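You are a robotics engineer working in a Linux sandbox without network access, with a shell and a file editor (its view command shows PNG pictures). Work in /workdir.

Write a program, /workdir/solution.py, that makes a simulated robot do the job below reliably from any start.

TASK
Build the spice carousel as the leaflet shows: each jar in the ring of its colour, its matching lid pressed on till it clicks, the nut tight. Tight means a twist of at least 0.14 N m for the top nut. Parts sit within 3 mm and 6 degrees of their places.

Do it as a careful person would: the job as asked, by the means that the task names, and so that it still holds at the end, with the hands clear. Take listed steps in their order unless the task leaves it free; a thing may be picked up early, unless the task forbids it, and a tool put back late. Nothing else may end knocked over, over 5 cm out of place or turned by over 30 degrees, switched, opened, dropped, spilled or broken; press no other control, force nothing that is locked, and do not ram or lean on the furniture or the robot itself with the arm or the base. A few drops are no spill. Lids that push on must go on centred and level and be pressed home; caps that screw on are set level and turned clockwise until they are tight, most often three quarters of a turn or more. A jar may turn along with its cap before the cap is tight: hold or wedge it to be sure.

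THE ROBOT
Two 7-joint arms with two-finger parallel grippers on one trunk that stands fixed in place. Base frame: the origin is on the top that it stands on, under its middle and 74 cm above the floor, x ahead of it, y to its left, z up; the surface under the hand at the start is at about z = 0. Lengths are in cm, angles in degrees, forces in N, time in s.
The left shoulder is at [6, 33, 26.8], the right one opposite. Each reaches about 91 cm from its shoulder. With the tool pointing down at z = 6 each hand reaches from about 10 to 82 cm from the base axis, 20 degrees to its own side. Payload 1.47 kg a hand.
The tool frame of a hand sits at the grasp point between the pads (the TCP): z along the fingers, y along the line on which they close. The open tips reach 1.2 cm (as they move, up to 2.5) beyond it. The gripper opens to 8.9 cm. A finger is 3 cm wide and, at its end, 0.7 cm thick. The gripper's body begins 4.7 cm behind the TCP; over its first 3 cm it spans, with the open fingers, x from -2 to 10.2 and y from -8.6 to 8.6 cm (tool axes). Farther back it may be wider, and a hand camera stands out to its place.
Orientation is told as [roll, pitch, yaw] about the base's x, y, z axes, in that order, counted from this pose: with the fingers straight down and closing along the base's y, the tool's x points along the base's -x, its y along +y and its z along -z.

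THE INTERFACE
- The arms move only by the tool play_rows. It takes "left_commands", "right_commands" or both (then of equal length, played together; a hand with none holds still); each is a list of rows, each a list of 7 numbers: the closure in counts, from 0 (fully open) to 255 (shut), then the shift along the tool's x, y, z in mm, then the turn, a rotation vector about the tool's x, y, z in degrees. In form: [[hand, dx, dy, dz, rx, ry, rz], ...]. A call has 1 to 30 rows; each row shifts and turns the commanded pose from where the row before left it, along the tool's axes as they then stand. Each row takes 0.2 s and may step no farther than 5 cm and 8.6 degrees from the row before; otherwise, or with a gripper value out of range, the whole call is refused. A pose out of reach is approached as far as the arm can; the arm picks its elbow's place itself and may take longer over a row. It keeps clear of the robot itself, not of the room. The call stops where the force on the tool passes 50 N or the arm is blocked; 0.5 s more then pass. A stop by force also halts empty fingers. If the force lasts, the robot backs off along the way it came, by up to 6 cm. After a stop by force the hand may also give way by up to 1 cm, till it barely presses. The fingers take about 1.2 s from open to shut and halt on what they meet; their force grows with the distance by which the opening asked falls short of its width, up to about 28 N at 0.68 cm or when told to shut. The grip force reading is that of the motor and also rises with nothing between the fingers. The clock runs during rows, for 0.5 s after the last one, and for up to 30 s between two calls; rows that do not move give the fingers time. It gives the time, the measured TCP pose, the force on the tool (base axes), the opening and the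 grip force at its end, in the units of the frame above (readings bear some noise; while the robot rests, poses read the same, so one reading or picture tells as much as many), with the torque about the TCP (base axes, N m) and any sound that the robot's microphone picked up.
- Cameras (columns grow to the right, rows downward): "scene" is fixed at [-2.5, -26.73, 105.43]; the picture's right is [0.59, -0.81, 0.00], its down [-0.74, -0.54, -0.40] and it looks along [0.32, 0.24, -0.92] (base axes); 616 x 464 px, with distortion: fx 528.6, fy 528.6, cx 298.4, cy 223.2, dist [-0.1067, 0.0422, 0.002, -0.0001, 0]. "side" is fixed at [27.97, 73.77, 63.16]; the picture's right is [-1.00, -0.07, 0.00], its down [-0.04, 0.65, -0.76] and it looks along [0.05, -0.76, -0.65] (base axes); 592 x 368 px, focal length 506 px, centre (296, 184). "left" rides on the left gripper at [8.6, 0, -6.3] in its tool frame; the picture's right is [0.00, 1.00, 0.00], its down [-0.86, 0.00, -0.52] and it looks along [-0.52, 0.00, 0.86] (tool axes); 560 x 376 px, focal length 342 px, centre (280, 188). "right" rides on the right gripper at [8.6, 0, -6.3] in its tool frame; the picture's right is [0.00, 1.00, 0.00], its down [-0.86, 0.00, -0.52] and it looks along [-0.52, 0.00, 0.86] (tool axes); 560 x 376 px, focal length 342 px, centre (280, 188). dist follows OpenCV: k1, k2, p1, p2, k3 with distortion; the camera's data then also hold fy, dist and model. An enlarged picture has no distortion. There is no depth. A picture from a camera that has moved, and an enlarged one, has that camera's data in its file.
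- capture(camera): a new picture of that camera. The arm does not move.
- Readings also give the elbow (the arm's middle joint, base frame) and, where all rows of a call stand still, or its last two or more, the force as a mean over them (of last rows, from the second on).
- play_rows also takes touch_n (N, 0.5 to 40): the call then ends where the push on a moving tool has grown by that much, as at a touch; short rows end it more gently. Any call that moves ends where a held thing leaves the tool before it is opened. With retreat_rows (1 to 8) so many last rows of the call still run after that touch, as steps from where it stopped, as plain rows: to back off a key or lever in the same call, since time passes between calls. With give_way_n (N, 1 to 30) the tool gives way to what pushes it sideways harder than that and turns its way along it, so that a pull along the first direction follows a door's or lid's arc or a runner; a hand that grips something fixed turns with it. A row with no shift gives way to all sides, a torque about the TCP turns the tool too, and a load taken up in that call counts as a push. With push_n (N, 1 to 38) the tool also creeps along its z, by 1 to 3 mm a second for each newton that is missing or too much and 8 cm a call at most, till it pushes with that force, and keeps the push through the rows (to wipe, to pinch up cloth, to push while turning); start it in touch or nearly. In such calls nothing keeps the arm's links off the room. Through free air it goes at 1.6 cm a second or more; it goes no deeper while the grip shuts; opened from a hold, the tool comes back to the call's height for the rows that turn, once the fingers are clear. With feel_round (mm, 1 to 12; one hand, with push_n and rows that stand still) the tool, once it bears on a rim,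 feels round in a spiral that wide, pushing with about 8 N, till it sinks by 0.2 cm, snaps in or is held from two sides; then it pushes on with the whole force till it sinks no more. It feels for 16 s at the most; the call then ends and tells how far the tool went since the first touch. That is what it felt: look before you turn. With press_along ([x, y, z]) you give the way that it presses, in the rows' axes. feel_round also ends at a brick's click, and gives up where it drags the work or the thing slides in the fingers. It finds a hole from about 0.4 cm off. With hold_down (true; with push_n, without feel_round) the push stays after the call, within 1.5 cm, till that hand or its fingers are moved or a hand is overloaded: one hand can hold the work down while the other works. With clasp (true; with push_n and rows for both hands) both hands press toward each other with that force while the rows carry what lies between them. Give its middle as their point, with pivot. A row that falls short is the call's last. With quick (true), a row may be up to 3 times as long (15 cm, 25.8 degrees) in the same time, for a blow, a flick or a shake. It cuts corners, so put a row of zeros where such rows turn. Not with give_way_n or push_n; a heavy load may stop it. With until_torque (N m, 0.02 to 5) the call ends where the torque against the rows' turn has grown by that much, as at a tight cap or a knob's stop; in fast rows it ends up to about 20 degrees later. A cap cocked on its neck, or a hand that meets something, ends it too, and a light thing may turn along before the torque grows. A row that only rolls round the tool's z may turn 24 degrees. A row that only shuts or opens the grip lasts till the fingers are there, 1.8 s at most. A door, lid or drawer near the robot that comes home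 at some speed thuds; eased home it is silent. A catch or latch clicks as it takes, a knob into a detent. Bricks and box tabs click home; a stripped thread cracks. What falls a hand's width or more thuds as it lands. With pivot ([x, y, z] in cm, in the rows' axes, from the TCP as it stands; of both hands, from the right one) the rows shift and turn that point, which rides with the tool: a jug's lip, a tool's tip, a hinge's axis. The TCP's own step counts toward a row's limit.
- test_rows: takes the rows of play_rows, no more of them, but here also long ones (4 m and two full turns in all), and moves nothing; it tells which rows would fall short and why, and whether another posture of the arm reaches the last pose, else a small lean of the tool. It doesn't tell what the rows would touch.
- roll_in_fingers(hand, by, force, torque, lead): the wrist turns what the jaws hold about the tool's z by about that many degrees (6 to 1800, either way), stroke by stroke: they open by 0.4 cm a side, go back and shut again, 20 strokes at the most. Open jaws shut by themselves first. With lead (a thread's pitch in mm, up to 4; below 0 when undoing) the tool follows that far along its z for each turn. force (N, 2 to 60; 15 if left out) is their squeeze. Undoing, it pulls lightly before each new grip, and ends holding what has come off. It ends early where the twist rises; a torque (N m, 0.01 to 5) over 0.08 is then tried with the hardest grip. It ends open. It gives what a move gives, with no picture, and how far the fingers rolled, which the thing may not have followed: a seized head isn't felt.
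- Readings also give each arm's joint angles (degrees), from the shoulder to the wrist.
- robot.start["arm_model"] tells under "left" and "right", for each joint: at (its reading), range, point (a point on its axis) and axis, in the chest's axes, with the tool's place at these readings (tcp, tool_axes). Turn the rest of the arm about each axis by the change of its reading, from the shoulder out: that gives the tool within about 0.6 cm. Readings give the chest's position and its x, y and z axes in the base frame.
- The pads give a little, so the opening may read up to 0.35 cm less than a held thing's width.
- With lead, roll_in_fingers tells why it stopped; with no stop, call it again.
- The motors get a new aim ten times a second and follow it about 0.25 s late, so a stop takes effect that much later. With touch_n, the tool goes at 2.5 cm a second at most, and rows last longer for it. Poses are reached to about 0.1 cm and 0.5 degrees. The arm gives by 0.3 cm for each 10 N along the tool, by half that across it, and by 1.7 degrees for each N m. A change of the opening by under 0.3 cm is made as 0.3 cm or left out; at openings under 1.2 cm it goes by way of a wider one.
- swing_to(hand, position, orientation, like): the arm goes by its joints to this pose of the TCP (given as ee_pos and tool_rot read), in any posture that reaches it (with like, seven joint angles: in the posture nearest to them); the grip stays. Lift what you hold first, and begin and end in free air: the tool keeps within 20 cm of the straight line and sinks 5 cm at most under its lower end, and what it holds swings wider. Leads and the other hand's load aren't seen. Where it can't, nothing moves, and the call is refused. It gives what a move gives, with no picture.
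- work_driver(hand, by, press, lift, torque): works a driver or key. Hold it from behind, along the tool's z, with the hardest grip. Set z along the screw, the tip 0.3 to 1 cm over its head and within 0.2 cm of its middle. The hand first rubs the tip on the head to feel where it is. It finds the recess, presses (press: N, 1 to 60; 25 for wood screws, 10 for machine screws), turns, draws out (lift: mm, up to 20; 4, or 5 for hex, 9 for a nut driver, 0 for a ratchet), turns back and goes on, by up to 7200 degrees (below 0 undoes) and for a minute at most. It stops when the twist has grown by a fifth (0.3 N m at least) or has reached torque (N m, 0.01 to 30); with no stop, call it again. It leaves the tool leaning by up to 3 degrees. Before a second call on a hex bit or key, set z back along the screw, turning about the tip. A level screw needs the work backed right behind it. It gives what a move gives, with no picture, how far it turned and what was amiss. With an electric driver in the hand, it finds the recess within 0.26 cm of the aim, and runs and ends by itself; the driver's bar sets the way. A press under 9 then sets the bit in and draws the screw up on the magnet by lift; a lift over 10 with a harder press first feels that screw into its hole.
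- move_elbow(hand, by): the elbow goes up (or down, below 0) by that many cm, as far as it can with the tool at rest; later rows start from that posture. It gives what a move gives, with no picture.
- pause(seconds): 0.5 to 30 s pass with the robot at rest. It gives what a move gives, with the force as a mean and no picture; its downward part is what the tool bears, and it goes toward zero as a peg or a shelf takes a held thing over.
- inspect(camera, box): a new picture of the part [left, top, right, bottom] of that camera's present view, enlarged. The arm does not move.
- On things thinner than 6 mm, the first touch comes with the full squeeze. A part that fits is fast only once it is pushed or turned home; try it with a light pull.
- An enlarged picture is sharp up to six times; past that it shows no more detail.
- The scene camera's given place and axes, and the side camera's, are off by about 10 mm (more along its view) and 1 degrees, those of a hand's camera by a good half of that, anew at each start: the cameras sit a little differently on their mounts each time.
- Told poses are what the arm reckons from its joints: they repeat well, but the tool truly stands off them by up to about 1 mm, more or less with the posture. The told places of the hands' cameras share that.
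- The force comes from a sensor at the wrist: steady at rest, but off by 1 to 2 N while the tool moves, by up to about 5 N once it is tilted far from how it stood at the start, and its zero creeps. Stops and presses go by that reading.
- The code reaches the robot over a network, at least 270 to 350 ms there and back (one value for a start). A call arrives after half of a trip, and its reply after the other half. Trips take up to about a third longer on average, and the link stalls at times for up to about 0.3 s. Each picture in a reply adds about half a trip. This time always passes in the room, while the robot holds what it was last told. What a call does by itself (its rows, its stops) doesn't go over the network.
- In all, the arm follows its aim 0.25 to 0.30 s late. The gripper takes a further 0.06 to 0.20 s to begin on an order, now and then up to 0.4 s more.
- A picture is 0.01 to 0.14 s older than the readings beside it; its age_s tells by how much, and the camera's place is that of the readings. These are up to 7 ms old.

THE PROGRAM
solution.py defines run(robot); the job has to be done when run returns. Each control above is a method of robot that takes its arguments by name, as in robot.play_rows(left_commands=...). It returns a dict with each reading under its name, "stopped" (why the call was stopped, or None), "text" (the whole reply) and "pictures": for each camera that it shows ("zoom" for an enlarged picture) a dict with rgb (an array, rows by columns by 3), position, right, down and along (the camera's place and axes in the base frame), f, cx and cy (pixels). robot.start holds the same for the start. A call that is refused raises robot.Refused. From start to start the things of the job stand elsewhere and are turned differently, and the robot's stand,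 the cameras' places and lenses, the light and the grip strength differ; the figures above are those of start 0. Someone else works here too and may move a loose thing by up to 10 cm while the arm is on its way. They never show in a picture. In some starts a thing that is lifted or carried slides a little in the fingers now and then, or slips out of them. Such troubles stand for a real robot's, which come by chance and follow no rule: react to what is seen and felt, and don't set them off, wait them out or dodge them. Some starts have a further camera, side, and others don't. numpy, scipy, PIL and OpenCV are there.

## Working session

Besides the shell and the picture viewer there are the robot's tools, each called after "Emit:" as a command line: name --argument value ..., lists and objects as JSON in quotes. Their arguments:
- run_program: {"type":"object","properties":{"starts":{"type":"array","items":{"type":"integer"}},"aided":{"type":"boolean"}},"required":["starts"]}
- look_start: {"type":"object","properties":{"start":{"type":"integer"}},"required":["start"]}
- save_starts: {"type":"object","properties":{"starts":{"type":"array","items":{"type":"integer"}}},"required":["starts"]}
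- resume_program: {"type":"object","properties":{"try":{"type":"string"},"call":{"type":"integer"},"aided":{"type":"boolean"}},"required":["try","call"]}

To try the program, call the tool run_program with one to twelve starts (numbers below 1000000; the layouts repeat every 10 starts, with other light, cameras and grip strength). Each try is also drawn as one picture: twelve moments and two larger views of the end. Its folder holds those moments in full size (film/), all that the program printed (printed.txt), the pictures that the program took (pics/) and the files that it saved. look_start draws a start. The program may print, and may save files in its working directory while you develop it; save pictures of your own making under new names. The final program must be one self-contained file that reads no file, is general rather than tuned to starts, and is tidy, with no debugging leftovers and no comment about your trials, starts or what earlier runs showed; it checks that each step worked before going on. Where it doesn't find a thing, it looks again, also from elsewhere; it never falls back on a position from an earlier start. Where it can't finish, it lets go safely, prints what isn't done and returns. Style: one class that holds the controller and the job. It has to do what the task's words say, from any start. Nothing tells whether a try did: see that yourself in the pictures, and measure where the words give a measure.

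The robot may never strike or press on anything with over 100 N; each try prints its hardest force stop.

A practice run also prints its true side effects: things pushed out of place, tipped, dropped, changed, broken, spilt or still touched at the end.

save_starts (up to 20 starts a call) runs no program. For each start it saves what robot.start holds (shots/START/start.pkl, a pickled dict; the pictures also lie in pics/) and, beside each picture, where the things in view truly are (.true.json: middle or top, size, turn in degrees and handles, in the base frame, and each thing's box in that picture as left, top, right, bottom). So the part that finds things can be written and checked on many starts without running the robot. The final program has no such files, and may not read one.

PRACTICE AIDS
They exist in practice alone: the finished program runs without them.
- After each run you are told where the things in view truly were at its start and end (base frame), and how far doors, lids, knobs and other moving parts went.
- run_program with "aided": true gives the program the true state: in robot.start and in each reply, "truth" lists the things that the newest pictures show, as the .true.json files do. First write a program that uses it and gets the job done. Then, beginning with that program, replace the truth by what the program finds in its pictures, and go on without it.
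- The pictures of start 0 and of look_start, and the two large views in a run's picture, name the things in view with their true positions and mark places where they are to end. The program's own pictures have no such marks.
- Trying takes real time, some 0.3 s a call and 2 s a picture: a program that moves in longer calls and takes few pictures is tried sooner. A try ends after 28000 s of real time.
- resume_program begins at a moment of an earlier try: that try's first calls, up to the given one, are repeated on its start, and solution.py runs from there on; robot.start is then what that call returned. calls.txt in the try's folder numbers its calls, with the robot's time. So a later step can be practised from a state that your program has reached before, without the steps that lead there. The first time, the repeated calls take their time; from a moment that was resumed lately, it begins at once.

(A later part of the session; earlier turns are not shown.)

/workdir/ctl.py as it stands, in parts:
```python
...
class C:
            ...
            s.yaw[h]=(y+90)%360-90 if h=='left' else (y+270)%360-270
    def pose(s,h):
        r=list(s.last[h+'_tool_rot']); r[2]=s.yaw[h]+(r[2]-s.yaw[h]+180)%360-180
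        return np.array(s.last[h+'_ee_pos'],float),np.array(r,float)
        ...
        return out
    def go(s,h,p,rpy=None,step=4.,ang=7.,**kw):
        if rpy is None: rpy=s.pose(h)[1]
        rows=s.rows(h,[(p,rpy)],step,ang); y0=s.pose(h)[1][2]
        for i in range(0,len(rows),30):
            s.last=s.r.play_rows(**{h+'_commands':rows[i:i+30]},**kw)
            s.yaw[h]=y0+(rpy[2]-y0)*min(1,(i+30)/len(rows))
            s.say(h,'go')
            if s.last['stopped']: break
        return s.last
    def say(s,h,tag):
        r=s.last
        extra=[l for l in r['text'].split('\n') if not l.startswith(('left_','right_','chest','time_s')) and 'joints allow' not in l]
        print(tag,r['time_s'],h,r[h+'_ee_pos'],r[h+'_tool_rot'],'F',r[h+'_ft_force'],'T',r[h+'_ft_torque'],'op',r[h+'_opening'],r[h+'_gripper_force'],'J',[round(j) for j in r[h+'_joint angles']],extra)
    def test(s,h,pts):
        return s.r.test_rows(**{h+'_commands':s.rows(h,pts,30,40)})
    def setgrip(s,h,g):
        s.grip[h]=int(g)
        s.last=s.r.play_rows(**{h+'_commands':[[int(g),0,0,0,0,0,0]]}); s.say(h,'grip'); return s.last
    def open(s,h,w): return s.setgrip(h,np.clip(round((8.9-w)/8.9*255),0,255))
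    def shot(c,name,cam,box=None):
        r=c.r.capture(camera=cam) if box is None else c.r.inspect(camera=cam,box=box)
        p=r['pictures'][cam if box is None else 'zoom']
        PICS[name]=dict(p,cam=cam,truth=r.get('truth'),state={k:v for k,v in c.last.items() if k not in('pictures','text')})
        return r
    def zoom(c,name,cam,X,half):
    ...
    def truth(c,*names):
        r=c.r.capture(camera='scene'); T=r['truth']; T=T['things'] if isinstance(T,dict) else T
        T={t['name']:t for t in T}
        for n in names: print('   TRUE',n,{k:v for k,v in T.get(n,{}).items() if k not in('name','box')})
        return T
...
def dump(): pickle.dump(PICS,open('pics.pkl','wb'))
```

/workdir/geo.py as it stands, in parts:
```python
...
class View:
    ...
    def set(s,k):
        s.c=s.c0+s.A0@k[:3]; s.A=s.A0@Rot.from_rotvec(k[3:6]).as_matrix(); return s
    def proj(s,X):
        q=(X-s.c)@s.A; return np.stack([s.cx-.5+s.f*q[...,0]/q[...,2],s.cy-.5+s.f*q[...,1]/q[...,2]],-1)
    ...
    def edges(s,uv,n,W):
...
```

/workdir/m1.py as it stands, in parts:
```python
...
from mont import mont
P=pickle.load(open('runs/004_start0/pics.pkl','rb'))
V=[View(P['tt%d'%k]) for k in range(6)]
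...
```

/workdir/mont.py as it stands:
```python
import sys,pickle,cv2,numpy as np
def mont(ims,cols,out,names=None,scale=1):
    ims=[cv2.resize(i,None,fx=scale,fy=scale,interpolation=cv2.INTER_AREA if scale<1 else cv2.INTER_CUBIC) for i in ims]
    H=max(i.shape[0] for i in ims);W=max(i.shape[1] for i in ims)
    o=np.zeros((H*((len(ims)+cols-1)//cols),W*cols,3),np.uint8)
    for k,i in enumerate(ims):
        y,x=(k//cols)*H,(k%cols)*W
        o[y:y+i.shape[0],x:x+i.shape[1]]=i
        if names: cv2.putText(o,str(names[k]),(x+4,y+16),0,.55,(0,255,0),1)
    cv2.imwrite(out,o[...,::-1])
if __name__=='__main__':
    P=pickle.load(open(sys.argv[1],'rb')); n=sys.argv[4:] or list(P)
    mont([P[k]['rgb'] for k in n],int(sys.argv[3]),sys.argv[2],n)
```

View /workdir/view/a.png

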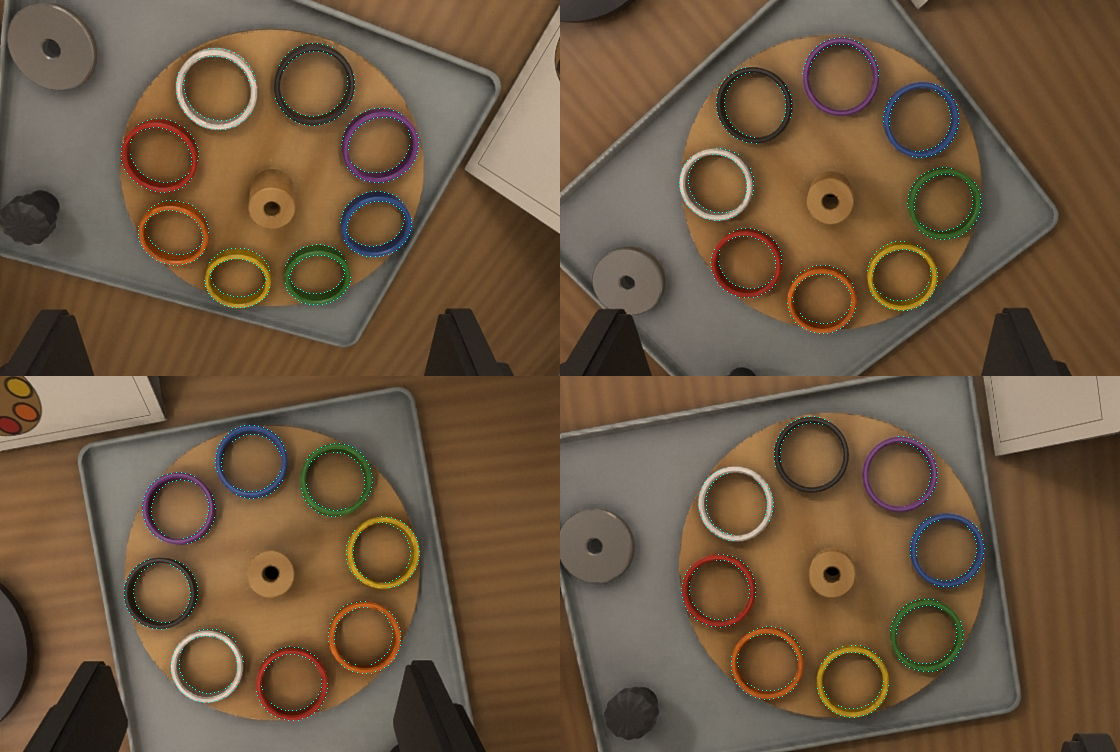

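```bash
cd /workdir; cat > m2.py <<'EOF'
from geo import *
from mont import mont
np.set_printoptions(suppress=True,linewidth=150)
P=pickle.load(open('runs/004_start0/pics.pkl','rb')); P3=pickle.load(open('runs/003_start0/pics.pkl','rb'))
P.update({'o'+k:v for k,v in P3.items()})
k=np.load('k0.npy')
a=np.linspace(0,2*np.pi,72,endpoint=False); U=np.c_[np.cos(a),np.sin(a),0*a]
OUT=[]
def fit(names,xy,circs,Ws=(10,7,5,4,3,3)):
    V=[View(P[n]).set(k) for n in names]
    g=np.r_[xy,np.ravel([c[:2] for c in circs])]; g0=g.copy()
    def model(g,v):
        X=[];S=[]
        for j,c in enumerate(circs):
            p=np.r_[g[:2],g[3+2*j]]+g[2+2*j]*U; d=v.c-p; d/=np.linalg.norm(d,axis=1)[:,None]
            X.append(p); S.append(c[2]*(d*U).sum(1)>=(0.05 if c[2] else 0))
        return np.vstack(X),np.tile(U,(len(circs),1)),np.concatenate(S)
    for W in Ws:
        obs=[]
        for v in V:
            X,N,S=model(g,v); idx=np.nonzero(S)[0]; uv=v.proj(X[idx]); t=v.proj(X[idx]+.01*np.cross(N[idx],[0,0,1]))-uv
            n=t[:,::-1]*[1,-1]; n/=np.linalg.norm(n,axis=1)[:,None]
            e,ok=v.edges(uv,n,W); obs.append((idx[ok],e[ok],n[ok]))
        s=least_squares(lambda p:np.concatenate([((v.proj(model(p,v)[0][i])-e)*n).sum(1) for v,(i,e,n) in zip(V,obs)]+[3*(p-g0)]),g,loss='cauchy',f_scale=W/4); g=s.x
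    print(names[0],g[:2].round(3),g[2:].reshape(-1,2).round(3).tolist(),np.median(abs(s.fun)).round(2))
    for v,(i,e,n) in list(zip(V,obs))[-2:]:
        im=v.rgb.copy()
        for p in v.proj(model(g,v)[0][i]).round().astype(int): cv2.circle(im,tuple(p),1,(0,255,255),-1)
        OUT.append(im)
fit(['hub%d'%i for i in (4,5,0,2,3,1)],[41.36,-38],[(1.55,4.4,0),(.62,4.4,0),(1.6,1.2,1)])
fit(['wa0','wa1','wa2'],[24.8,-33.3],[(2.62,1.4,0),(.66,1.4,-1),(2.7,.45,1)])
fit(['nut0','nut1','nut2'],[25.4,-45.5],[(1.72,3.6,-1),(1.25,.4,1),(1.72,2.2,1)])
fit(['tip0','tip1','tip2'],[39.9,-11.7],[(.3,16.7,0),(.42,15.3,1)],(20,12,8,5,4))
fit(['foot0','foot1','foot2'],[39.9,-11.7],[(6.95,1.0,0),(7,0,1)])
fit(['jar0','jar1','jar2'],[34.8,7.9],[(1.9,8.45,0),(1.95,7.1,1),(2.15,6.1,1),(2.1,.5,1)],(6,5,4,3,3))
fit(['sl0','sl1','sl2'],[16.9,-37],[(1.25,8.45,-1),(.6,8.45,0),(1.3,0,1)],(6,5,4,3,3))
mont([OUT[i] for i in (1,3,5,6,7,8,9,10,11)],3,'view/a.png')
EOF
python3 m2.py
```

```text
hub4 [ 41.366 -38.022] [[1.602, 4.329], [0.551, 4.337], [1.598, 1.257]] 0.31
wa0 [ 24.678 -33.313] [[2.689, 1.355], [0.533, 1.366], [2.64, 0.498]] 0.55
nut0 [ 25.361 -45.506] [[1.579, 3.705], [1.175, 0.462], [1.664, 2.238]] 0.87
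tip0 [ 39.792 -11.829] [[0.299, 16.691], [0.396, 15.295]] 0.43
foot0 [ 39.781 -11.814] [[7.007, 1.141], [7.0, 0.372]] 0.16
jar0 [34.679  7.863] [[1.782, 8.419], [1.872, 7.334], [2.019, 6.18], [2.09, 0.392]] 0.55
sl0 [ 16.854 -37.072] [[1.294, 8.427], [0.543, 8.446], [1.301, 0.211]] 0.32
```

View /workdir/view/a.png

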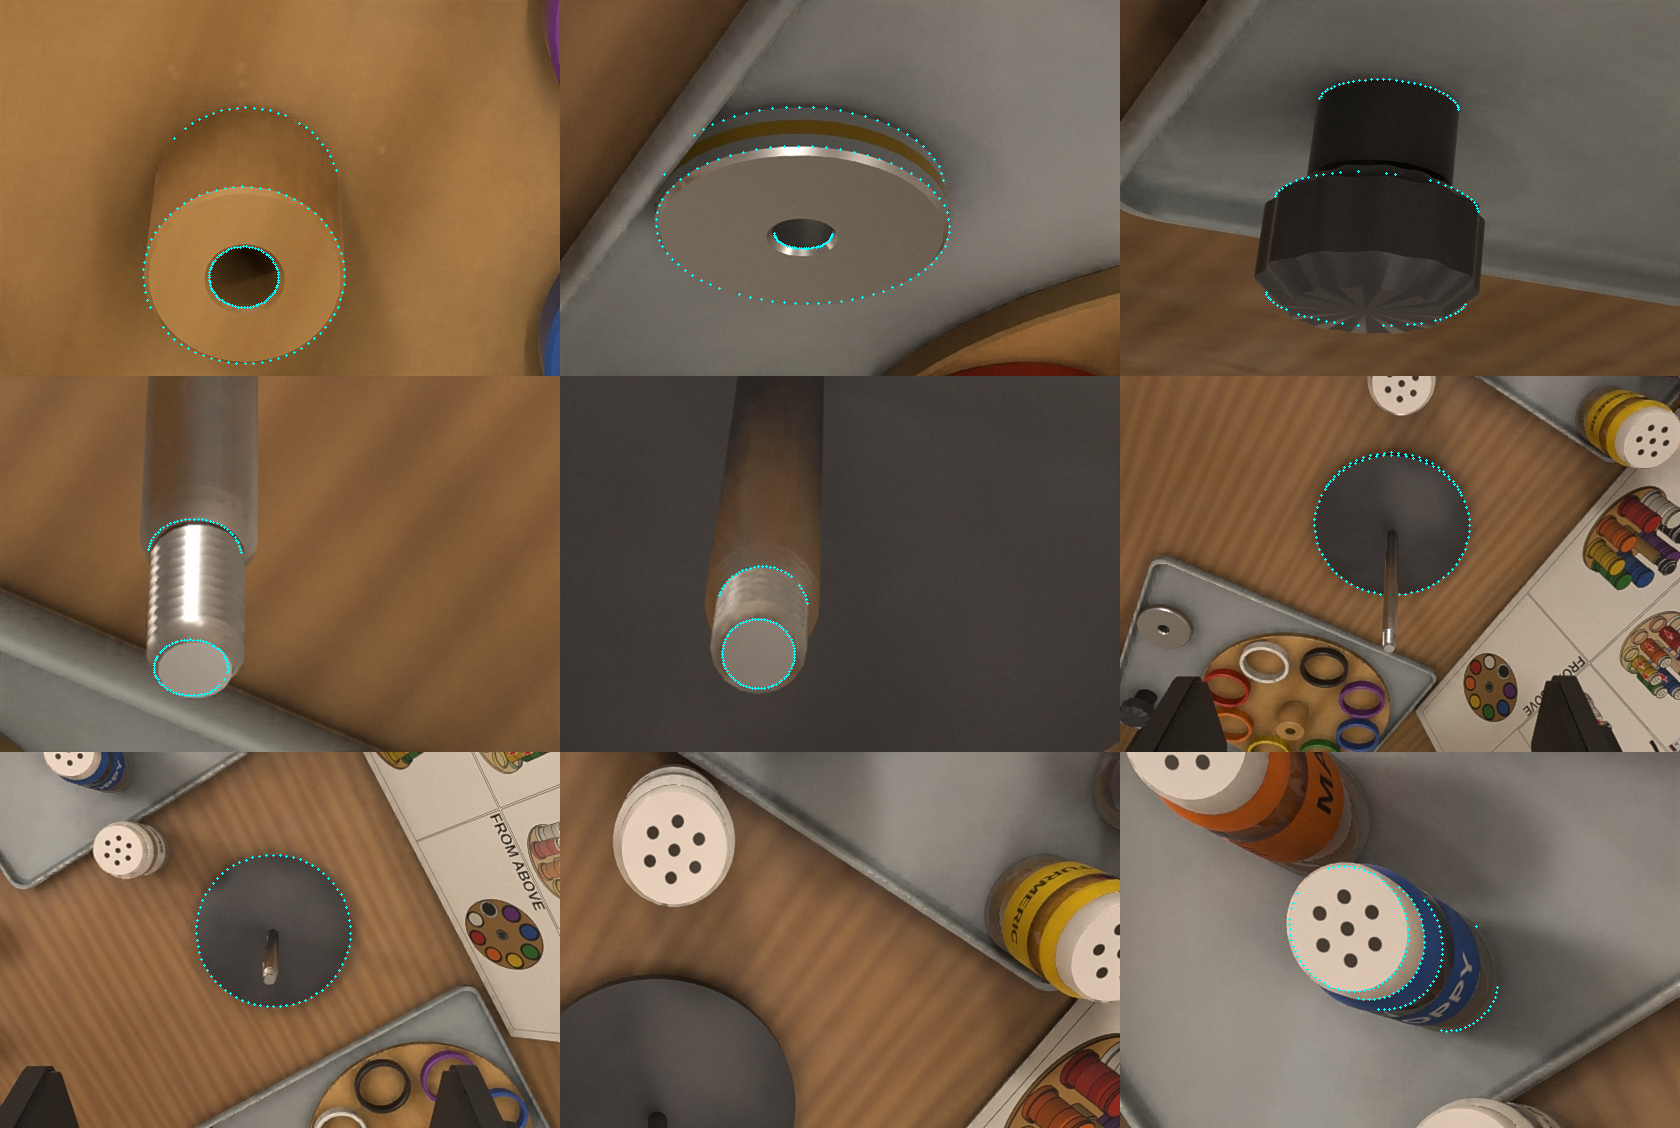

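```bash
cd /workdir; python3 - <<'EOF'
s=open('ctl.py').read()
s=s.replace("""    def pose(s,h):
        r=list""","""        s.cmd={h:s.meas(h) for h in s.grip}
    def pose(s,h): return s.cmd[h]
    def meas(s,h):
        r=list""")
s=s.replace("""    def go(s,h,p,rpy=None,step=4.,ang=7.,**kw):""","""    def go(s,h,p,rpy=None,step=4.,ang=7.,wait=0,**kw):""")
s=s.replace("""step,ang); y0=""","""step,ang)+[[s.grip[h],0,0,0,0,0,0]]*wait; y0=""")
s=s.replace("""            s.say(h,'go')
            if s.last['stopped']: break
""","""            s.cmd[h]=(np.array(p,float),np.array(rpy,float))
            s.say(h,'go')
            if s.last['stopped'] or kw: 
                s.cmd[h]=s.meas(h)
            if s.last['stopped']: break
""")
s=s.replace("r[h+'_tool_rot'],'F'","r[h+'_tool_rot'],'err',(s.meas(h)[0]-s.cmd[h][0]).round(2).tolist(),'F'")
s+='''
def tipz(w): return -9.09+np.sqrt(5.5**2-(w/2-0.9)**2)+6.1
def cad(yaw): return -np.array([np.cos(np.radians(yaw)),np.sin(np.radians(yaw)),0])
'''
open('ctl.py','w').write(s)
EOF
cat ctl.py > solution.py; cat >> solution.py <<'EOF'
def run(robot):
    c=C(robot); h='right'
    for p,r in (([35,-30,25],[0,0,-60]),([35,-30,15],[0,0,-60]),([35.2,-30,15],[0,0,-60]),([35.2,-30.1,15],[0,0,-60]),([35.15,-30.1,15],[0,0,-60]),([28,-30,15],[0,-33,-150])):
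        c.go(h,p,r); c.go(h,p,r); c.go(h,p,r,wait=5)
    W=np.array([24.68,-33.31,0]); yaw=-152; tl=-33; d=0.6
    P=W+d*cad(yaw)
    c.open(h,6.3)
    c.go(h,P+[0,0,8],[0,tl,yaw],wait=2); c.shot('pre',h); c.zoom('s0','side',W+[4,0,4],9)
    c.go(h,P+[0,0,4],wait=2)
    c.go(h,P+[0,0,2.5],step=.2,touch_n=3)
    print(c.last['stopped']); z=c.meas(h)[0][2]
    c.zoom('s1','side',W+[4,0,4],9); c.zoom('s2','scene',W+[4,0,4],9)
    c.go(h,P+[0,0,z+.25],wait=2)
    c.setgrip(h,255); c.shot('held0',h)
    c.go(h,P+[0,0,12],step=1.5); c.shot('held1',h); c.truth('thrust washer'); c.zoom('s3','side',W+[4,0,12],9)
    Q=np.array([39.79,-11.82,0])
    c.go(h,P+[0,0,24]); yaw=-20; P=Q+d*cad(yaw)
    c.go(h,P+[0,0,24],[0,tl,yaw]); c.go(h,P+[0,0,z+.25-.4+17.2],wait=2); c.shot('over',h); c.truth('thrust washer'); c.zoom('s4','side',Q+[0,0,17],7)
    c.go(h,P+[0,0,z+.25-.4+14],step=.2,touch_n=3); c.shot('in',h); c.truth('thrust washer','carousel foot')
    if not c.last['stopped']:
        c.go(h,P+[0,0,z+.25-.4+0.9],step=.5,touch_n=4); c.shot('down',h); c.truth('thrust washer','carousel foot'); c.zoom('s5','side',Q+[-3,0,9],11)
        c.open(h,6.5); c.go(h,c.pose(h)[0]+4*cad(yaw)+[0,0,3]); c.go(h,c.pose(h)[0]+[0,0,18]); c.truth('thrust washer','carousel foot')
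    dump()
EOF
```

```text
(no output)
```

Emit:
run_program --starts '[0]' --aided true

```text
start 0: the program ran to its end; ended at 75 s after 50 calls; force stops 0; side effects: none; picture: runs/005_start0/film.png
truly, at the start (base frame, cm): carousel foot middle [39.9, -11.7, 8.4], turned -7.0 degrees; thrust washer middle [24.8, -33.3, 0.9], turned 152.0 degrees; spice turntable middle [41.4, -38.0, 2.4], turned -90.0 degrees; bamboo sleeve middle [16.9, -37.0, 4.2], turned 164.0 degrees; cayenne jar middle [42.0, 15.4, 4.4], turned 90.0 degrees; mace jar middle [33.8, 14.7, 4.4], turned -90.0 degrees; turmeric jar middle [49.5, 5.5, 4.4], turned -97.0 degrees; thyme jar middle [9.4, 23.6, 4.0], turned -93.0 degrees; poppy jar middle [34.8, 7.9, 4.4], turned 1.0 degrees; sumac jar middle [49.9, 11.7, 4.4], turned 83.0 degrees; nigella jar middle [13.3, 4.9, 4.0], turned -7.0 degrees; sesame jar middle [33.8, 0.4, 4.0], turned 113.0 degrees; top nut middle [25.4, -45.5, 2.2], turned -90.0 degrees; red jar lid middle [33.8, 22.3, 1.2], turned -90.0 degrees; orange jar lid middle [49.0, 29.9, 1.2], turned -90.0 degrees; yellow jar lid middle [41.4, 22.3, 1.2], turned -90.0 degrees
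truly, at the end (base frame, cm): carousel foot middle [39.8, -11.7, 8.4], turned -7.0 degrees; thrust washer middle [39.8, -11.8, 2.3], turned -77.0 degrees; spice turntable middle [41.4, -38.0, 2.4], turned -90.0 degrees; bamboo sleeve middle [16.9, -37.0, 4.2], turned 164.0 degrees; cayenne jar middle [42.0, 15.4, 4.4], turned 90.0 degrees; mace jar middle [33.8, 14.7, 4.4], turned -90.0 degrees; turmeric jar middle [49.5, 5.5, 4.4], turned -97.0 degrees; thyme jar middle [9.4, 23.6, 4.0], turned -93.0 degrees; poppy jar middle [34.8, 7.9, 4.4], turned 1.0 degrees; sumac jar middle [49.9, 11.7, 4.4], turned 83.0 degrees; nigella jar middle [13.3, 4.9, 4.0], turned -7.0 degrees; sesame jar middle [33.8, 0.4, 4.0], turned 113.0 degrees; top nut middle [25.4, -45.5, 2.2], turned -90.0 degrees; red jar lid middle [33.8, 22.3, 1.2], turned -90.0 degrees; orange jar lid middle [49.0, 29.9, 1.2], turned -90.0 degrees; yellow jar lid middle [41.4, 22.3, 1.2], turned -90.0 degrees
, 'foot_top_z': [9.2, 10.2]}
go 48.5 right [25.21, -33.06, 23.99] [0.0, -33.1, -151.8] err [0.0, -0.03, -0.01] F [-0.8, 0.4, -0.7] T [-0.04, -0.12, 0.06] op 5.4 27.6 J [31, -30, -17, 141, -13, 100, -8] []
go 53.2 right [39.2, -11.67, 24.03] [0.3, -33.0, -20.6] err [-0.03, -0.06, 0.03] F [-0.2, -0.7, -0.5] T [0.08, -0.01, 0.04] op 5.4 26.9 J [59, -25, -11, 145, -44, 55, -86] []
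go 54.9 right [39.32, -11.67, 20.02] [0.3, -33.0, -20.5] err [0.09, -0.06, 0.04] F [-0.4, -0.5, -0.4] T [0.06, -0.03, 0.04] op 5.4 27.6 J [58, -21, -12, 148, -48, 49, -82] []
   TRUE thrust washer {'centre': [39.9, -11.9, 17.8], 'size': [5.4, 5.4, 1.0], 'yaw': -77.0, 'tilt': 0, 'foot_top_z': [17.3, 18.3]}
go 60.6 right [39.33, -11.62, 16.81] [0.3, -33.0, -20.6] err [0.1, -0.01, 0.03] F [-0.3, 0.8, -0.3] T [0.07, -0.07, 0.03] op 5.4 27.6 J [56, -17, -12, 150, -52, 44, -77] []
   TRUE thrust washer {'centre': [39.9, -11.8, 14.6], 'size': [5.4, 5.4, 1.0], 'yaw': -77.0, 'tilt': 0, 'foot_top_z': [14.1, 15.1]}
   TRUE carousel foot {'centre': [39.9, -11.7, 8.4], 'size': [14.0, 14.0, 16.7], 'yaw': -7.0, 'tilt': 0, 'foot_top_z': [0.0, 16.7]}
go 67.9 right [39.25, -11.56, 4.52] [0.3, -33.2, -20.5] err [0.02, 0.05, 0.84] F [-1.1, 0.3, -0.4] T [-0.01, -0.14, 0.03] op 5.4 26.9 J [52, 5, -12, 150, -76, 28, -49] ["stopped in row 27 (right hand): the force on the tool changed by as much as was asked; the commanded pose now lies on the row's line, as far along as the tool got"]
   TRUE thrust washer {'centre': [39.8, -11.8, 2.3], 'size': [5.4, 5.4, 1.0], 'yaw': -77.0, 'tilt': 0, 'foot_top_z': [1.8, 2.8]}
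   TRUE carousel foot {'centre': [39.8, -11.7, 8.4], 'size': [14.0, 14.0, 16.7], 'yaw': -7.0, 'tilt': 0, 'foot_top_z': [0.0, 16.7]}
grip 71.0 right [39.24, -11.6, 4.53] [0.4, -33.3, -20.6] err [-0.01, -0.04, 0.01] F [0.1, -0.8, -0.1] T [0.09, -0.01, 0.05] op 6.47 0.2 J [52, 5, -12, 150, -76, 28, -49] []
go 72.4 right [35.51, -10.33, 7.51] [0.4, -33.3, -20.6] err [0.02, -0.14, -0.01] F [-0.2, -0.4, -0.3] T [0.04, -0.07, 0.03] op 6.47 0.1 J [56, -4, -7, 154, -65, 35, -54] []
go 74.3 right [35.5, -10.33, 25.51] [0.3, -32.9, -20.4] err [0.01, -0.14, -0.01] F [-0.3, -0.9, -0.4] T [0.1, -0.07, 0.07] op 6.47 0.0 J [62, -28, -6, 145, -41, 61, -84] []
   TRUE thrust washer {'centre': [39.8, -11.8, 2.3], 'size': [5.4, 5.4, 1.0], 'yaw': -77.0, 'tilt': 0, 'foot_top_z': [1.8, 2.8]}
   TRUE carousel foot {'centre': [39.8, -11.7, 8.4], 'size': [14.0, 14.0, 16.7], 'yaw': -7.0, 'tilt': 0, 'foot_top_z': [0.0, 16.7]}
```

```bash
cd /workdir; cut -c1-150 runs/005_start0/printed.txt | sed -n 1,28p | sed 's/ T \[.*op/ op/';  python3 mont.py runs/005_start0/pics.pkl view/a.png 3 pre s1 s2 held1 s3 over s4 down s5
```

```text
go 2.6 right [34.96, -30.06, 25.0] [-0.2, 0.0, -60.3] err [-0.04, -0.06, 0.0] F [0.2, -0.3, 0.3] op 8.88 0.1 J [51, -46, -35, 14
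go 3.7 right [34.99, -30.03, 25.01] [-0.3, -0.1, -60.1] err [-0.01, -0.03, 0.01] F [0.0, -0.2, 0.2] op 8.88 0.2 J [51, -46, -35
go 5.8 right [34.99, -30.03, 25.01] [-0.3, -0.1, -60.1] err [-0.01, -0.03, 0.01] F [0.2, 0.3, 0.0] op 8.88 0.1 J [51, -46, -35,
go 7.3 right [34.97, -30.1, 14.97] [-0.2, 0.0, -60.1] err [-0.03, -0.1, -0.03] F [0.0, 0.4, -0.2] op 8.88 0.0 J [49, -40, -43,
go 8.3 right [34.95, -30.08, 15.0] [-0.1, -0.1, -60.1] err [-0.05, -0.08, 0.0] F [-0.1, 0.2, 0.1] op 8.88 0.0 J [49, -40, -43,
go 10.4 right [34.95, -30.08, 15.0] [-0.1, -0.1, -60.1] err [-0.05, -0.08, 0.0] F [-0.5, 0.2, 0.1] op 8.88 0.0 J [49, -40, -43
go 11.5 right [35.16, -30.06, 14.98] [-0.1, -0.1, -60.1] err [-0.04, -0.06, -0.02] F [-0.2, 0.5, 0.4] op 8.88 0.0 J [50, -40, 
go 12.5 right [35.17, -30.06, 14.98] [-0.1, -0.1, -60.1] err [-0.03, -0.06, -0.02] F [-0.4, 0.4, 0.3] op 8.88 0.1 J [50, -40, 
go 14.6 right [35.17, -30.06, 14.98] [-0.1, -0.1, -60.1] err [-0.03, -0.06, -0.02] F [-0.5, 0.3, 0.1] op 8.88 0.1 J [50, -40, -4
go 15.7 right [35.22, -30.11, 14.99] [-0.1, -0.1, -60.1] err [0.02, -0.01, -0.01] F [-0.4, 0.4, 0.1] op 8.88 0.1 J [50, -39, -
go 16.7 right [35.22, -30.11, 14.99] [-0.1, -0.1, -60.1] err [0.02, -0.01, -0.01] F [-0.3, 0.5, 0.3] op 8.88 0.1 J [50, -39, -
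go 18.9 right [35.22, -30.11, 14.99] [-0.1, -0.1, -60.1] err [0.02, -0.01, -0.01] F [-0.1, 0.4, 0.0] op 8.88 0.0 J [50, -39, -43
go 19.9 right [35.15, -30.19, 14.98] [-0.1, -0.1, -60.1] err [0.0, -0.09, -0.02] F [-0.2, 0.1, 0.3] op 8.88 0.0 J [49, -40, -4
go 20.9 right [35.14, -30.19, 14.97] [-0.1, -0.1, -60.1] err [-0.01, -0.09, -0.03] F [-0.2, 0.1, 0.1] op 8.88 0.0 J [49, -40, 
go 23.1 right [35.14, -30.19, 14.97] [-0.1, -0.1, -60.1] err [-0.01, -0.09, -0.03] F [-0.1, 0.2, -0.1] op 8.88 0.0 J [49, -40,
go 26.8 right [27.96, -30.01, 15.0] [0.2, -33.1, -150.1] err [-0.04, -0.01, 0.0] F [-0.7, 0.1, 0.0] op 8.88 0.1 J [35, -15, -19
go 27.8 right [27.95, -30.01, 14.99] [0.1, -33.1, -149.9] err [-0.05, -0.01, -0.01] F [-0.5, 0.1, 0.3] op 8.88 0.1 J [35, -15, -1
go 29.9 right [27.95, -30.01, 14.99] [0.1, -33.1, -149.9] err [-0.05, -0.01, -0.01] F [-0.6, 0.1, -0.2] op 8.88 0.1 J [35, -15,
grip 31.6 right [27.95, -30.01, 14.98] [0.1, -33.1, -149.9] err [-0.05, -0.01, -0.02] F [-0.8, 0.4, 0.2] op 6.27 0.0 J [35, -15
go 33.4 right [25.18, -33.07, 8.01] [0.0, -33.2, -151.8] err [-0.03, -0.04, 0.01] F [-0.6, 0.5, 0.0] op 6.27 0.2 J [32, -12, -2
go 36.0 right [25.16, -33.11, 4.0] [0.0, -33.2, -151.8] err [-0.05, -0.08, 0.0] F [-0.6, 0.2, 0.0] op 6.27 0.0 J [32, -3, -22, 
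go 38.4 right [25.15, -33.05, 2.93] [0.0, -33.2, -151.8] err [-0.06, -0.02, 0.43] F [-0.4, 0.3, 0.5] op 6.27 0.1 J [32, -1, -22,
stopped in row 8 (right hand): the force on the tool changed by as much as was asked; the commanded pose now lies on the row's line, as far along as t
go 40.8 right [25.21, -32.99, 3.15] [0.0, -33.2, -151.8] err [0.0, 0.04, -0.03] F [-0.6, 0.3, -0.4] op 6.27 0.0 J [32, -1, -22,
grip 42.9 right [25.22, -32.99, 3.15] [0.0, -33.2, -151.8] err [0.01, 0.04, -0.03] F [-0.7, 0.6, 0.1] op 5.4 27.8 J [32, -1, -2
go 45.4 right [25.17, -33.07, 11.97] [0.0, -33.2, -151.8] err [-0.04, -0.04, -0.03] F [-0.8, 0.5, -1.2] op 5.4 27.6 J [31, -19,
   TRUE thrust washer {'centre': [24.7, -33.3, 9.7], 'size': [5.4, 5.4, 1.0], 'yaw': 152.0, 'tilt': 0, 'foot_top_z': [9.2, 10.2]}
go 48.5 right [25.21, -33.06, 23.99] [0.0, -33.1, -151.8] err [0.0, -0.03, -0.01] F [-0.8, 0.4, -0.7] op 5.4 27.6 J [31, -30, -
```

View /workdir/view/a.png

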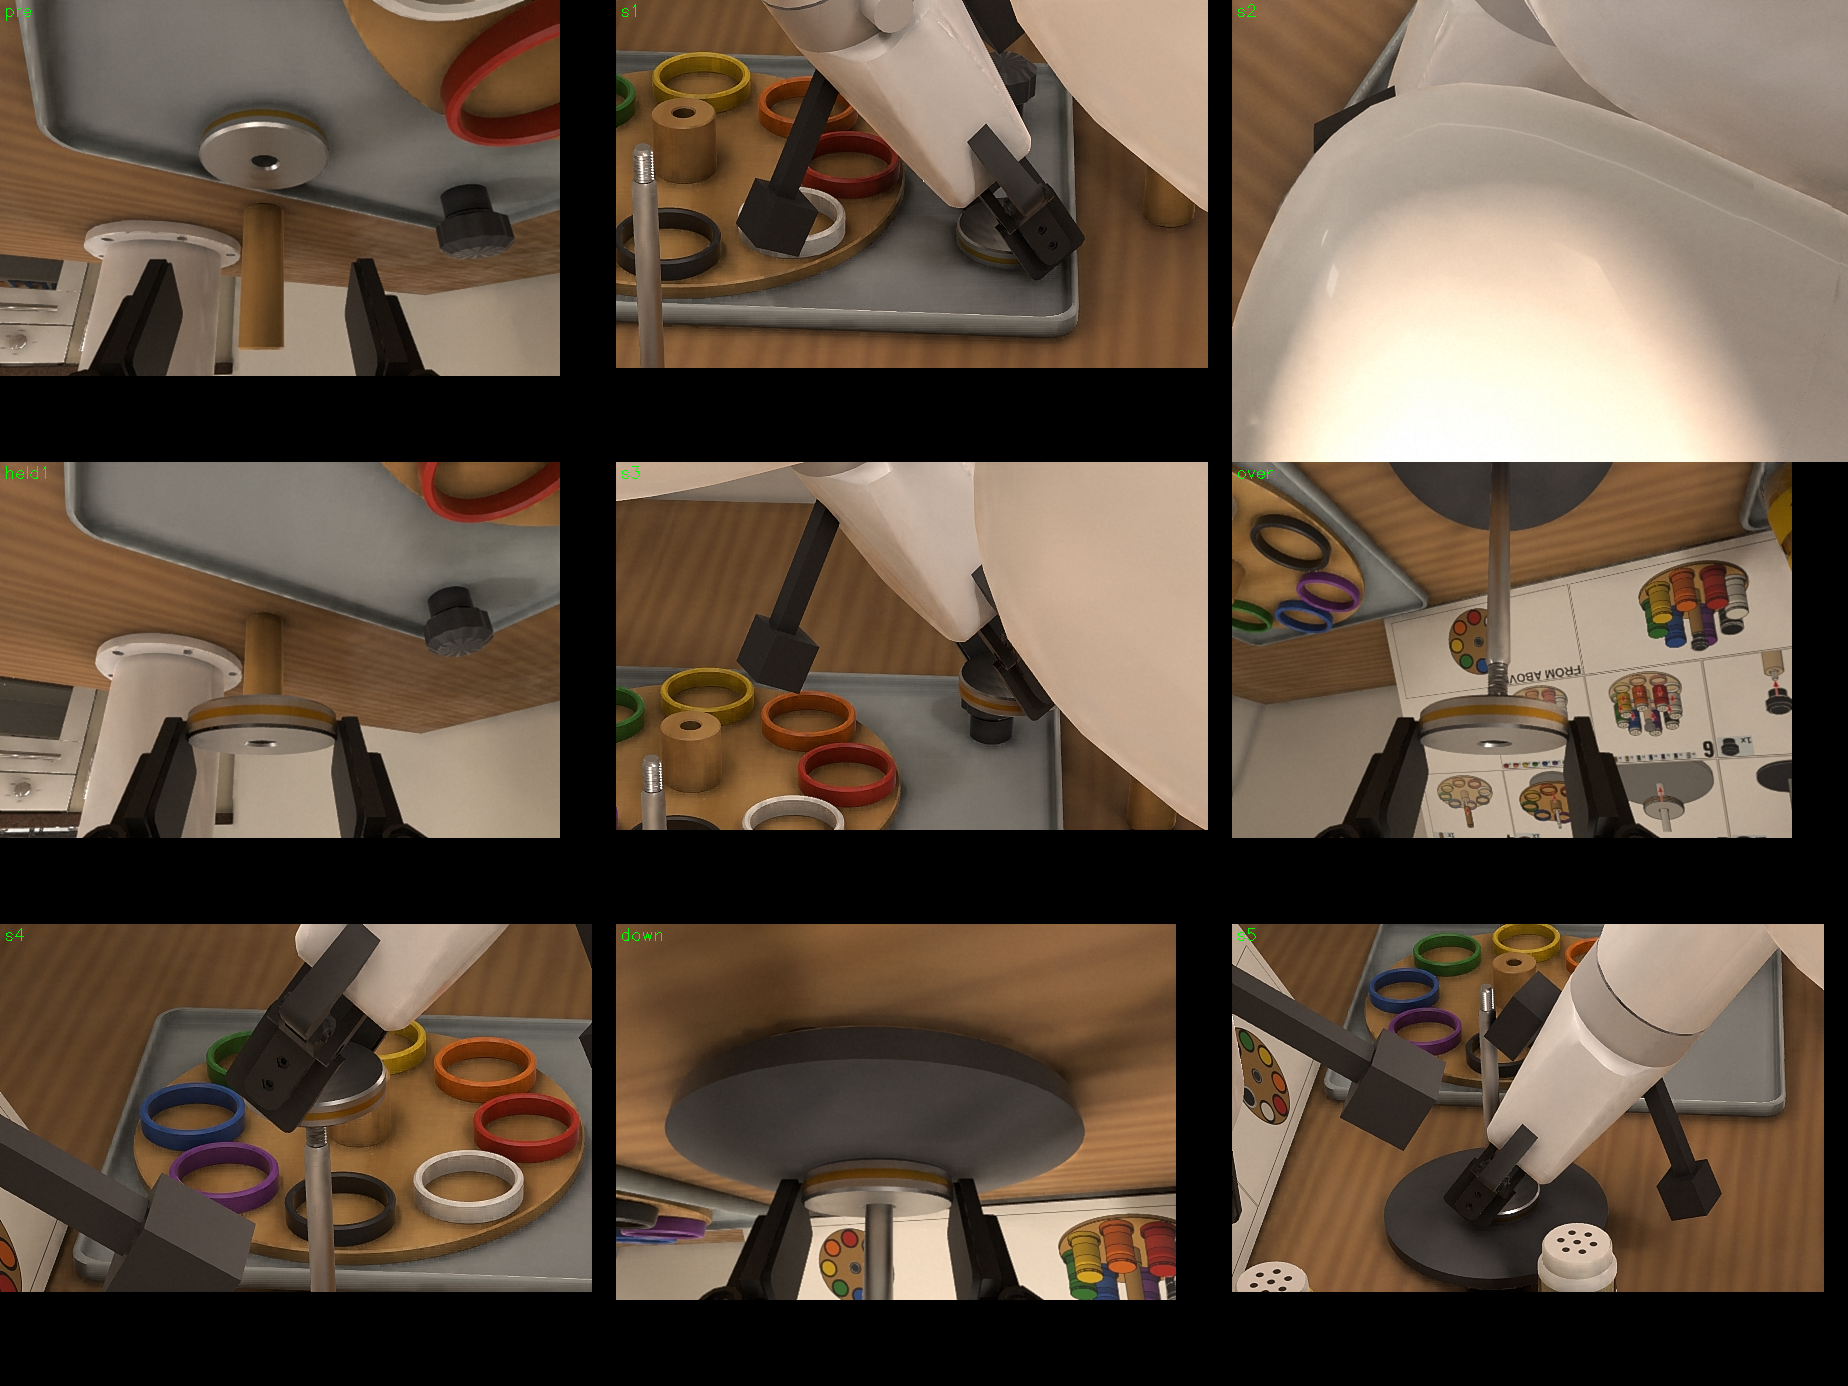

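```bash
cd /workdir; tail -3 runs/005_start0/calls.txt; cat ctl.py > solution.py; cat >> solution.py <<'EOF'
def run(robot):
    c=C(robot); h='right'
    c.go('left',[35,40,30],[0,0,20])
    W=np.array([41.36,-38.01,0]); yaw=-90; tl=-33; d=1.0; Q=np.array([39.75,-11.82,0])
    P=W+d*cad(yaw)
    c.open(h,4.6)
    c.go(h,P+[0,0,25],[0,tl,yaw]); c.go(h,P+[0,0,9]); c.go(h,P+[0,0,4.4],step=1,wait=1); c.shot('pre',h)
    c.setgrip(h,255); c.shot('held0',h)
    c.go(h,P+[0,0,10],step=1); c.shot('held1',h); c.truth('spice turntable'); c.zoom('s3','side',W+[0,0,9],13)
    c.go(h,P+[0,0,24],step=2); yaw=-30; P=Q+d*cad(yaw)
    c.go(h,P+[0,0,24],[0,tl,yaw],step=2,ang=4); c.go(h,P+[0,0,4+17.3],wait=2); c.shot('over',h); c.truth('spice turntable'); c.zoom('s4','side',Q+[0,0,17],13)
    c.go(h,P+[0,0,4+12],step=.3,touch_n=4); c.truth('spice turntable','carousel foot')
    if not c.last['stopped']:
        c.go(h,P+[0,0,4+2.4],step=.5,touch_n=5); c.shot('down',h); c.truth('spice turntable','carousel foot'); c.zoom('s5','side',Q+[-3,0,9],11)
        c.open(h,4.5); c.go(h,c.pose(h)[0]+3*cad(yaw)+[0,0,2.5]); c.go(h,c.pose(h)[0]+[0,0,15]); c.truth('spice turntable','carousel foot')
    c.go(h,[30,-35,24],[0,0,-150])
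    S=np.array([16.85,-37.07,0])
    for yaw in (-140,-200,-250):
      for tl in (0,-15,-33):
        print(yaw,tl,c.test(h,[(S+[5,0,18],[0,tl,yaw]),(S+[0,0,15],[0,tl,yaw]),(S+[0,0,8],[0,tl,yaw])])['text'])
    dump()
EOF
```

```text
48 72.4 s play_rows
49 74.3 s play_rows
50 74.7 s capture
```

Emit:
resume_program --try "005_start0" --call 49 --aided true

```text
start 0: the program ran to its end; ended at 125 s after 41 calls; force stops 0; side effects: none; picture: runs/006_start0/film.png
truly, at the start (base frame, cm): carousel foot middle [39.9, -11.7, 8.4], turned -7.0 degrees; thrust washer middle [24.8, -33.3, 0.9], turned 152.0 degrees; spice turntable middle [41.4, -38.0, 2.4], turned -90.0 degrees; bamboo sleeve middle [16.9, -37.0, 4.2], turned 164.0 degrees; cayenne jar middle [42.0, 15.4, 4.4], turned 90.0 degrees; mace jar middle [33.8, 14.7, 4.4], turned -90.0 degrees; turmeric jar middle [49.5, 5.5, 4.4], turned -97.0 degrees; thyme jar middle [9.4, 23.6, 4.0], turned -93.0 degrees; poppy jar middle [34.8, 7.9, 4.4], turned 1.0 degrees; sumac jar middle [49.9, 11.7, 4.4], turned 83.0 degrees; nigella jar middle [13.3, 4.9, 4.0], turned -7.0 degrees; sesame jar middle [33.8, 0.4, 4.0], turned 113.0 degrees; top nut middle [25.4, -45.5, 2.2], turned -90.0 degrees; red jar lid middle [33.8, 22.3, 1.2], turned -90.0 degrees; orange jar lid middle [49.0, 29.9, 1.2], turned -90.0 degrees; yellow jar lid middle [41.4, 22.3, 1.2], turned -90.0 degrees
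truly, at the end (base frame, cm): carousel foot middle [39.8, -11.7, 8.4], turned -7.0 degrees; spice turntable middle [39.9, -11.7, 4.8], turned -30.0 degrees; bamboo sleeve middle [16.9, -37.0, 4.2], turned 164.0 degrees; cayenne jar middle [42.0, 15.4, 4.4], turned 90.0 degrees; mace jar middle [33.8, 14.7, 4.4], turned -90.0 degrees; turmeric jar middle [49.5, 5.5, 4.4], turned -97.0 degrees; thyme jar middle [9.4, 23.6, 4.0], turned -93.0 degrees; poppy jar middle [34.8, 7.9, 4.4], turned 1.0 degrees; sumac jar middle [49.9, 11.7, 4.4], turned 83.0 degrees; nigella jar middle [13.3, 4.9, 4.0], turned -7.0 degrees; sesame jar middle [33.8, 0.4, 4.0], turned 113.0 degrees; top nut middle [25.4, -45.5, 2.2], turned -90.0 degrees; red jar lid middle [33.8, 22.3, 1.2], turned -90.0 degrees; orange jar lid middle [49.0, 29.9, 1.2], turned -90.0 degrees; yellow jar lid middle [41.4, 22.3, 1.2], turned -90.0 degrees; green jar lid middle [26.2, 29.9, 1.2], turned -90.0 degrees
'foot_top_z': [0.0, 16.7]}
grip 114.3 right [38.91, -11.27, 6.94] [-0.2, -33.2, -30.1] err [-0.05, -0.05, 0.0] F [-0.5, -0.4, 0.1] T [0.05, -0.08, 0.03] op 4.45 0.1 J [52, 2, -7, 148, -60, 37, -53] []
go 115.4 right [36.23, -9.79, 9.41] [-0.1, -33.3, -29.8] err [-0.13, -0.07, -0.03] F [-0.3, -0.5, 0.5] T [0.09, -0.03, 0.02] op 4.45 0.0 J [54, -3, -3, 149, -54, 42, -56] []
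go 117.1 right [36.2, -9.78, 24.39] [0.0, -33.1, -29.9] err [-0.16, -0.06, -0.05] F [-0.7, -0.3, -0.9] T [-0.01, -0.18, 0.03] op 4.45 0.0 J [56, -21, -1, 141, -38, 63, -77] []
   TRUE spice turntable {'centre': [39.9, -11.7, 4.8], 'size': [22.4, 22.4, 4.0], 'yaw': -30.0, 'tilt': 0, 'foot_top_z': [2.8, 6.8]}
   TRUE carousel foot {'centre': [39.8, -11.7, 8.4], 'size': [14.0, 14.0, 16.7], 'yaw': -7.0, 'tilt': 0, 'foot_top_z': [0.0, 16.7]}
go 122.1 right [29.94, -35.07, 23.95] [-0.4, 0.3, -149.9] err [-0.06, -0.07, -0.05] F [0.6, 0.3, 0.2] T [-0.05, 0.1, -0.01] op 4.45 0.1 J [20, -52, -20, 153, -15, 78, -19] []
-140 0 right hand would fall short: row 2, 3 (row 2: the arm would meet the robot's body; short by 1.2 cm and 0.0 degrees; no clear posture reaches the last pose from here)
-140 -15 right hand would fall short: row 3 (row 3: the arm would meet the robot's body; short by 4.7 cm and 0.0 degrees; no clear posture reaches the last pose from here)
-140 -33 right hand would fall short: row 3 (row 3: the arm would meet the robot's body; short by 2.8 cm and 0.0 degrees; no clear posture reaches the last pose from here)
-200 0 right hand would fall short: row 3, 4 (row 3: the arm would meet the robot's body; short by 1.8 cm and 0.0 degrees; no clear posture reaches the last pose from here; it does with the tool turned by [-6.0, 14.0, 0.0] degrees about the base axes)
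-200 -15 every row is in reach
-200 -33 every row is in reach
-250 0 right hand would fall short: row 4, 5 (row 4: the arm would meet the robot's body; short by 0.4 cm and 0.0 degrees; no clear posture reaches the last pose from here)
-250 -15 right hand would fall short: row 5 (row 5: the arm would meet the robot's body; short by 3.2 cm and 0.0 degrees; no clear posture reaches the last pose from here; it does with the tool turned by [-27.0, 12.0, 5.0] degrees about the base axes)
-250 -33 right hand would fall short: row 5 (row 5: the arm would meet the robot's body; short by 2.8 cm and 0.0 degrees; no clear posture reaches the last pose from here; it does with the tool turned by [-28.0, -10.0, 0.0] degrees about the base axes)
```

```bash
cd /workdir; cut -c1-200 runs/006_start0/printed.txt | sed -n 1,22p | sed 's/ J \[.*//';  python3 mont.py runs/006_start0/pics.pkl view/a.png 3 pre held1 s3 over s4 s5
```

```text
go 76.2 left [35.03, 40.02, 30.01] [-0.4, -0.1, 20.0] err [0.03, 0.02, 0.01] F [0.1, -0.1, 0.0] T [0.04, 0.01, 0.01] op 8.88 0.1
grip 77.7 right [35.54, -10.26, 25.48] [0.2, -33.1, -20.4] err [0.04, 0.05, -0.01] F [-0.5, -0.1, -0.1] T [0.0, -0.08, 0.01] op 4.59 0.0
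go 80.5 right [41.43, -37.02, 25.11] [0.0, -32.9, -90.0] err [0.07, -0.01, 0.11] F [-1.2, -0.2, 0.1] T [0.02, -0.18, 0.09] op 4.59 0.0
go 82.2 right [41.44, -36.99, 9.08] [-0.1, -33.2, -89.9] err [0.08, 0.02, 0.08] F [-1.4, -0.2, 0.0] T [0.03, -0.2, 0.1] op 4.59 0.2
go 84.3 right [41.45, -36.98, 4.51] [0.0, -33.1, -89.9] err [0.09, 0.03, 0.11] F [-1.2, 0.1, 0.1] T [0.01, -0.18, 0.09] op 4.59 0.0
grip 86.4 right [41.45, -36.97, 4.52] [0.0, -33.0, -89.9] err [0.09, 0.04, 0.12] F [-1.1, 0.0, 0.1] T [-0.06, -0.21, 0.05] op 3.19 27.9
go 89.2 right [41.49, -36.98, 10.16] [0.0, -33.0, -89.9] err [0.13, 0.03, 0.16] F [-1.2, 0.0, -2.9] T [0.03, -0.17, 0.08] op 3.19 27.9
   TRUE spice turntable {'centre': [41.5, -38.0, 8.0], 'size': [22.4, 22.4, 4.0], 'yaw': -90.0, 'tilt': 0, 'foot_top_z': [6.0, 10.0]}
go 93.5 right [41.37, -36.95, 24.21] [0.0, -33.0, -89.8] err [0.01, 0.06, 0.21] F [-0.5, 0.0, -2.6] T [0.03, -0.09, 0.03] op 3.19 27.9
go 97.4 right [38.91, -11.26, 24.09] [-0.2, -33.2, -30.0] err [0.03, 0.06, 0.09] F [-0.6, -0.4, -3.0] T [0.06, -0.07, 0.03] op 3.19 27.5
go 98.8 right [38.9, -11.25, 21.38] [-0.2, -33.2, -30.1] err [0.02, 0.07, 0.08] F [-0.5, -0.4, -2.7] T [0.07, -0.04, 0.03] op 3.19 28.1
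   TRUE spice turntable {'centre': [39.8, -11.7, 19.3], 'size': [22.4, 22.4, 4.0], 'yaw': -30.0, 'tilt': 0, 'foot_top_z': [17.2, 21.4]}
go 105.2 right [38.98, -11.25, 16.1] [-0.2, -33.2, -30.0] err [0.1, 0.07, 0.1] F [-0.8, 0.2, -2.4] T [0.08, -0.01, 0.02] op 3.19 28.0
   TRUE spice turntable {'centre': [39.9, -11.8, 14.0], 'size': [22.4, 22.4, 4.0], 'yaw': -30.0, 'tilt': 0, 'foot_top_z': [11.9, 16.0]}
   TRUE carousel foot {'centre': [39.8, -11.7, 8.4], 'size': [14.0, 14.0, 16.7], 'yaw': -7.0, 'tilt': 0, 'foot_top_z': [0.0, 16.7]}
go 111.0 right [38.96, -11.22, 6.94] [-0.2, -33.2, -30.1] err [0.08, 0.1, 0.54] F [-0.6, -0.1, -3.0] T [0.01, -0.08, 0.0] op 3.19 27.8
   TRUE spice turntable {'centre': [39.9, -11.7, 4.8], 'size': [22.4, 22.4, 4.0], 'yaw': -30.0, 'tilt': 0, 'foot_top_z': [2.8, 6.9]}
   TRUE carousel foot {'centre': [39.8, -11.7, 8.4], 'size': [14.0, 14.0, 16.7], 'yaw': -7.0, 'tilt': 0, 'foot_top_z': [0.0, 16.7]}
grip 114.3 right [38.91, -11.27, 6.94] [-0.2, -33.2, -30.1] err [-0.05, -0.05, 0.0] F [-0.5, -0.4, 0.1] T [0.05, -0.08, 0.03] op 4.45 0.1
go 115.4 right [36.23, -9.79, 9.41] [-0.1, -33.3, -29.8] err [-0.13, -0.07, -0.03] F [-0.3, -0.5, 0.5] T [0.09, -0.03, 0.02] op 4.45 0.0
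go 117.1 right [36.2, -9.78, 24.39] [0.0, -33.1, -29.9] err [-0.16, -0.06, -0.05] F [-0.7, -0.3, -0.9] T [-0.01, -0.18, 0.03] op 4.45 0.0
   TRUE spice turntable {'centre': [39.9, -11.7, 4.8], 'size': [22.4, 22.4, 4.0], 'yaw': -30.0, 'tilt': 0, 'foot_top_z': [2.8, 6.8]}
```

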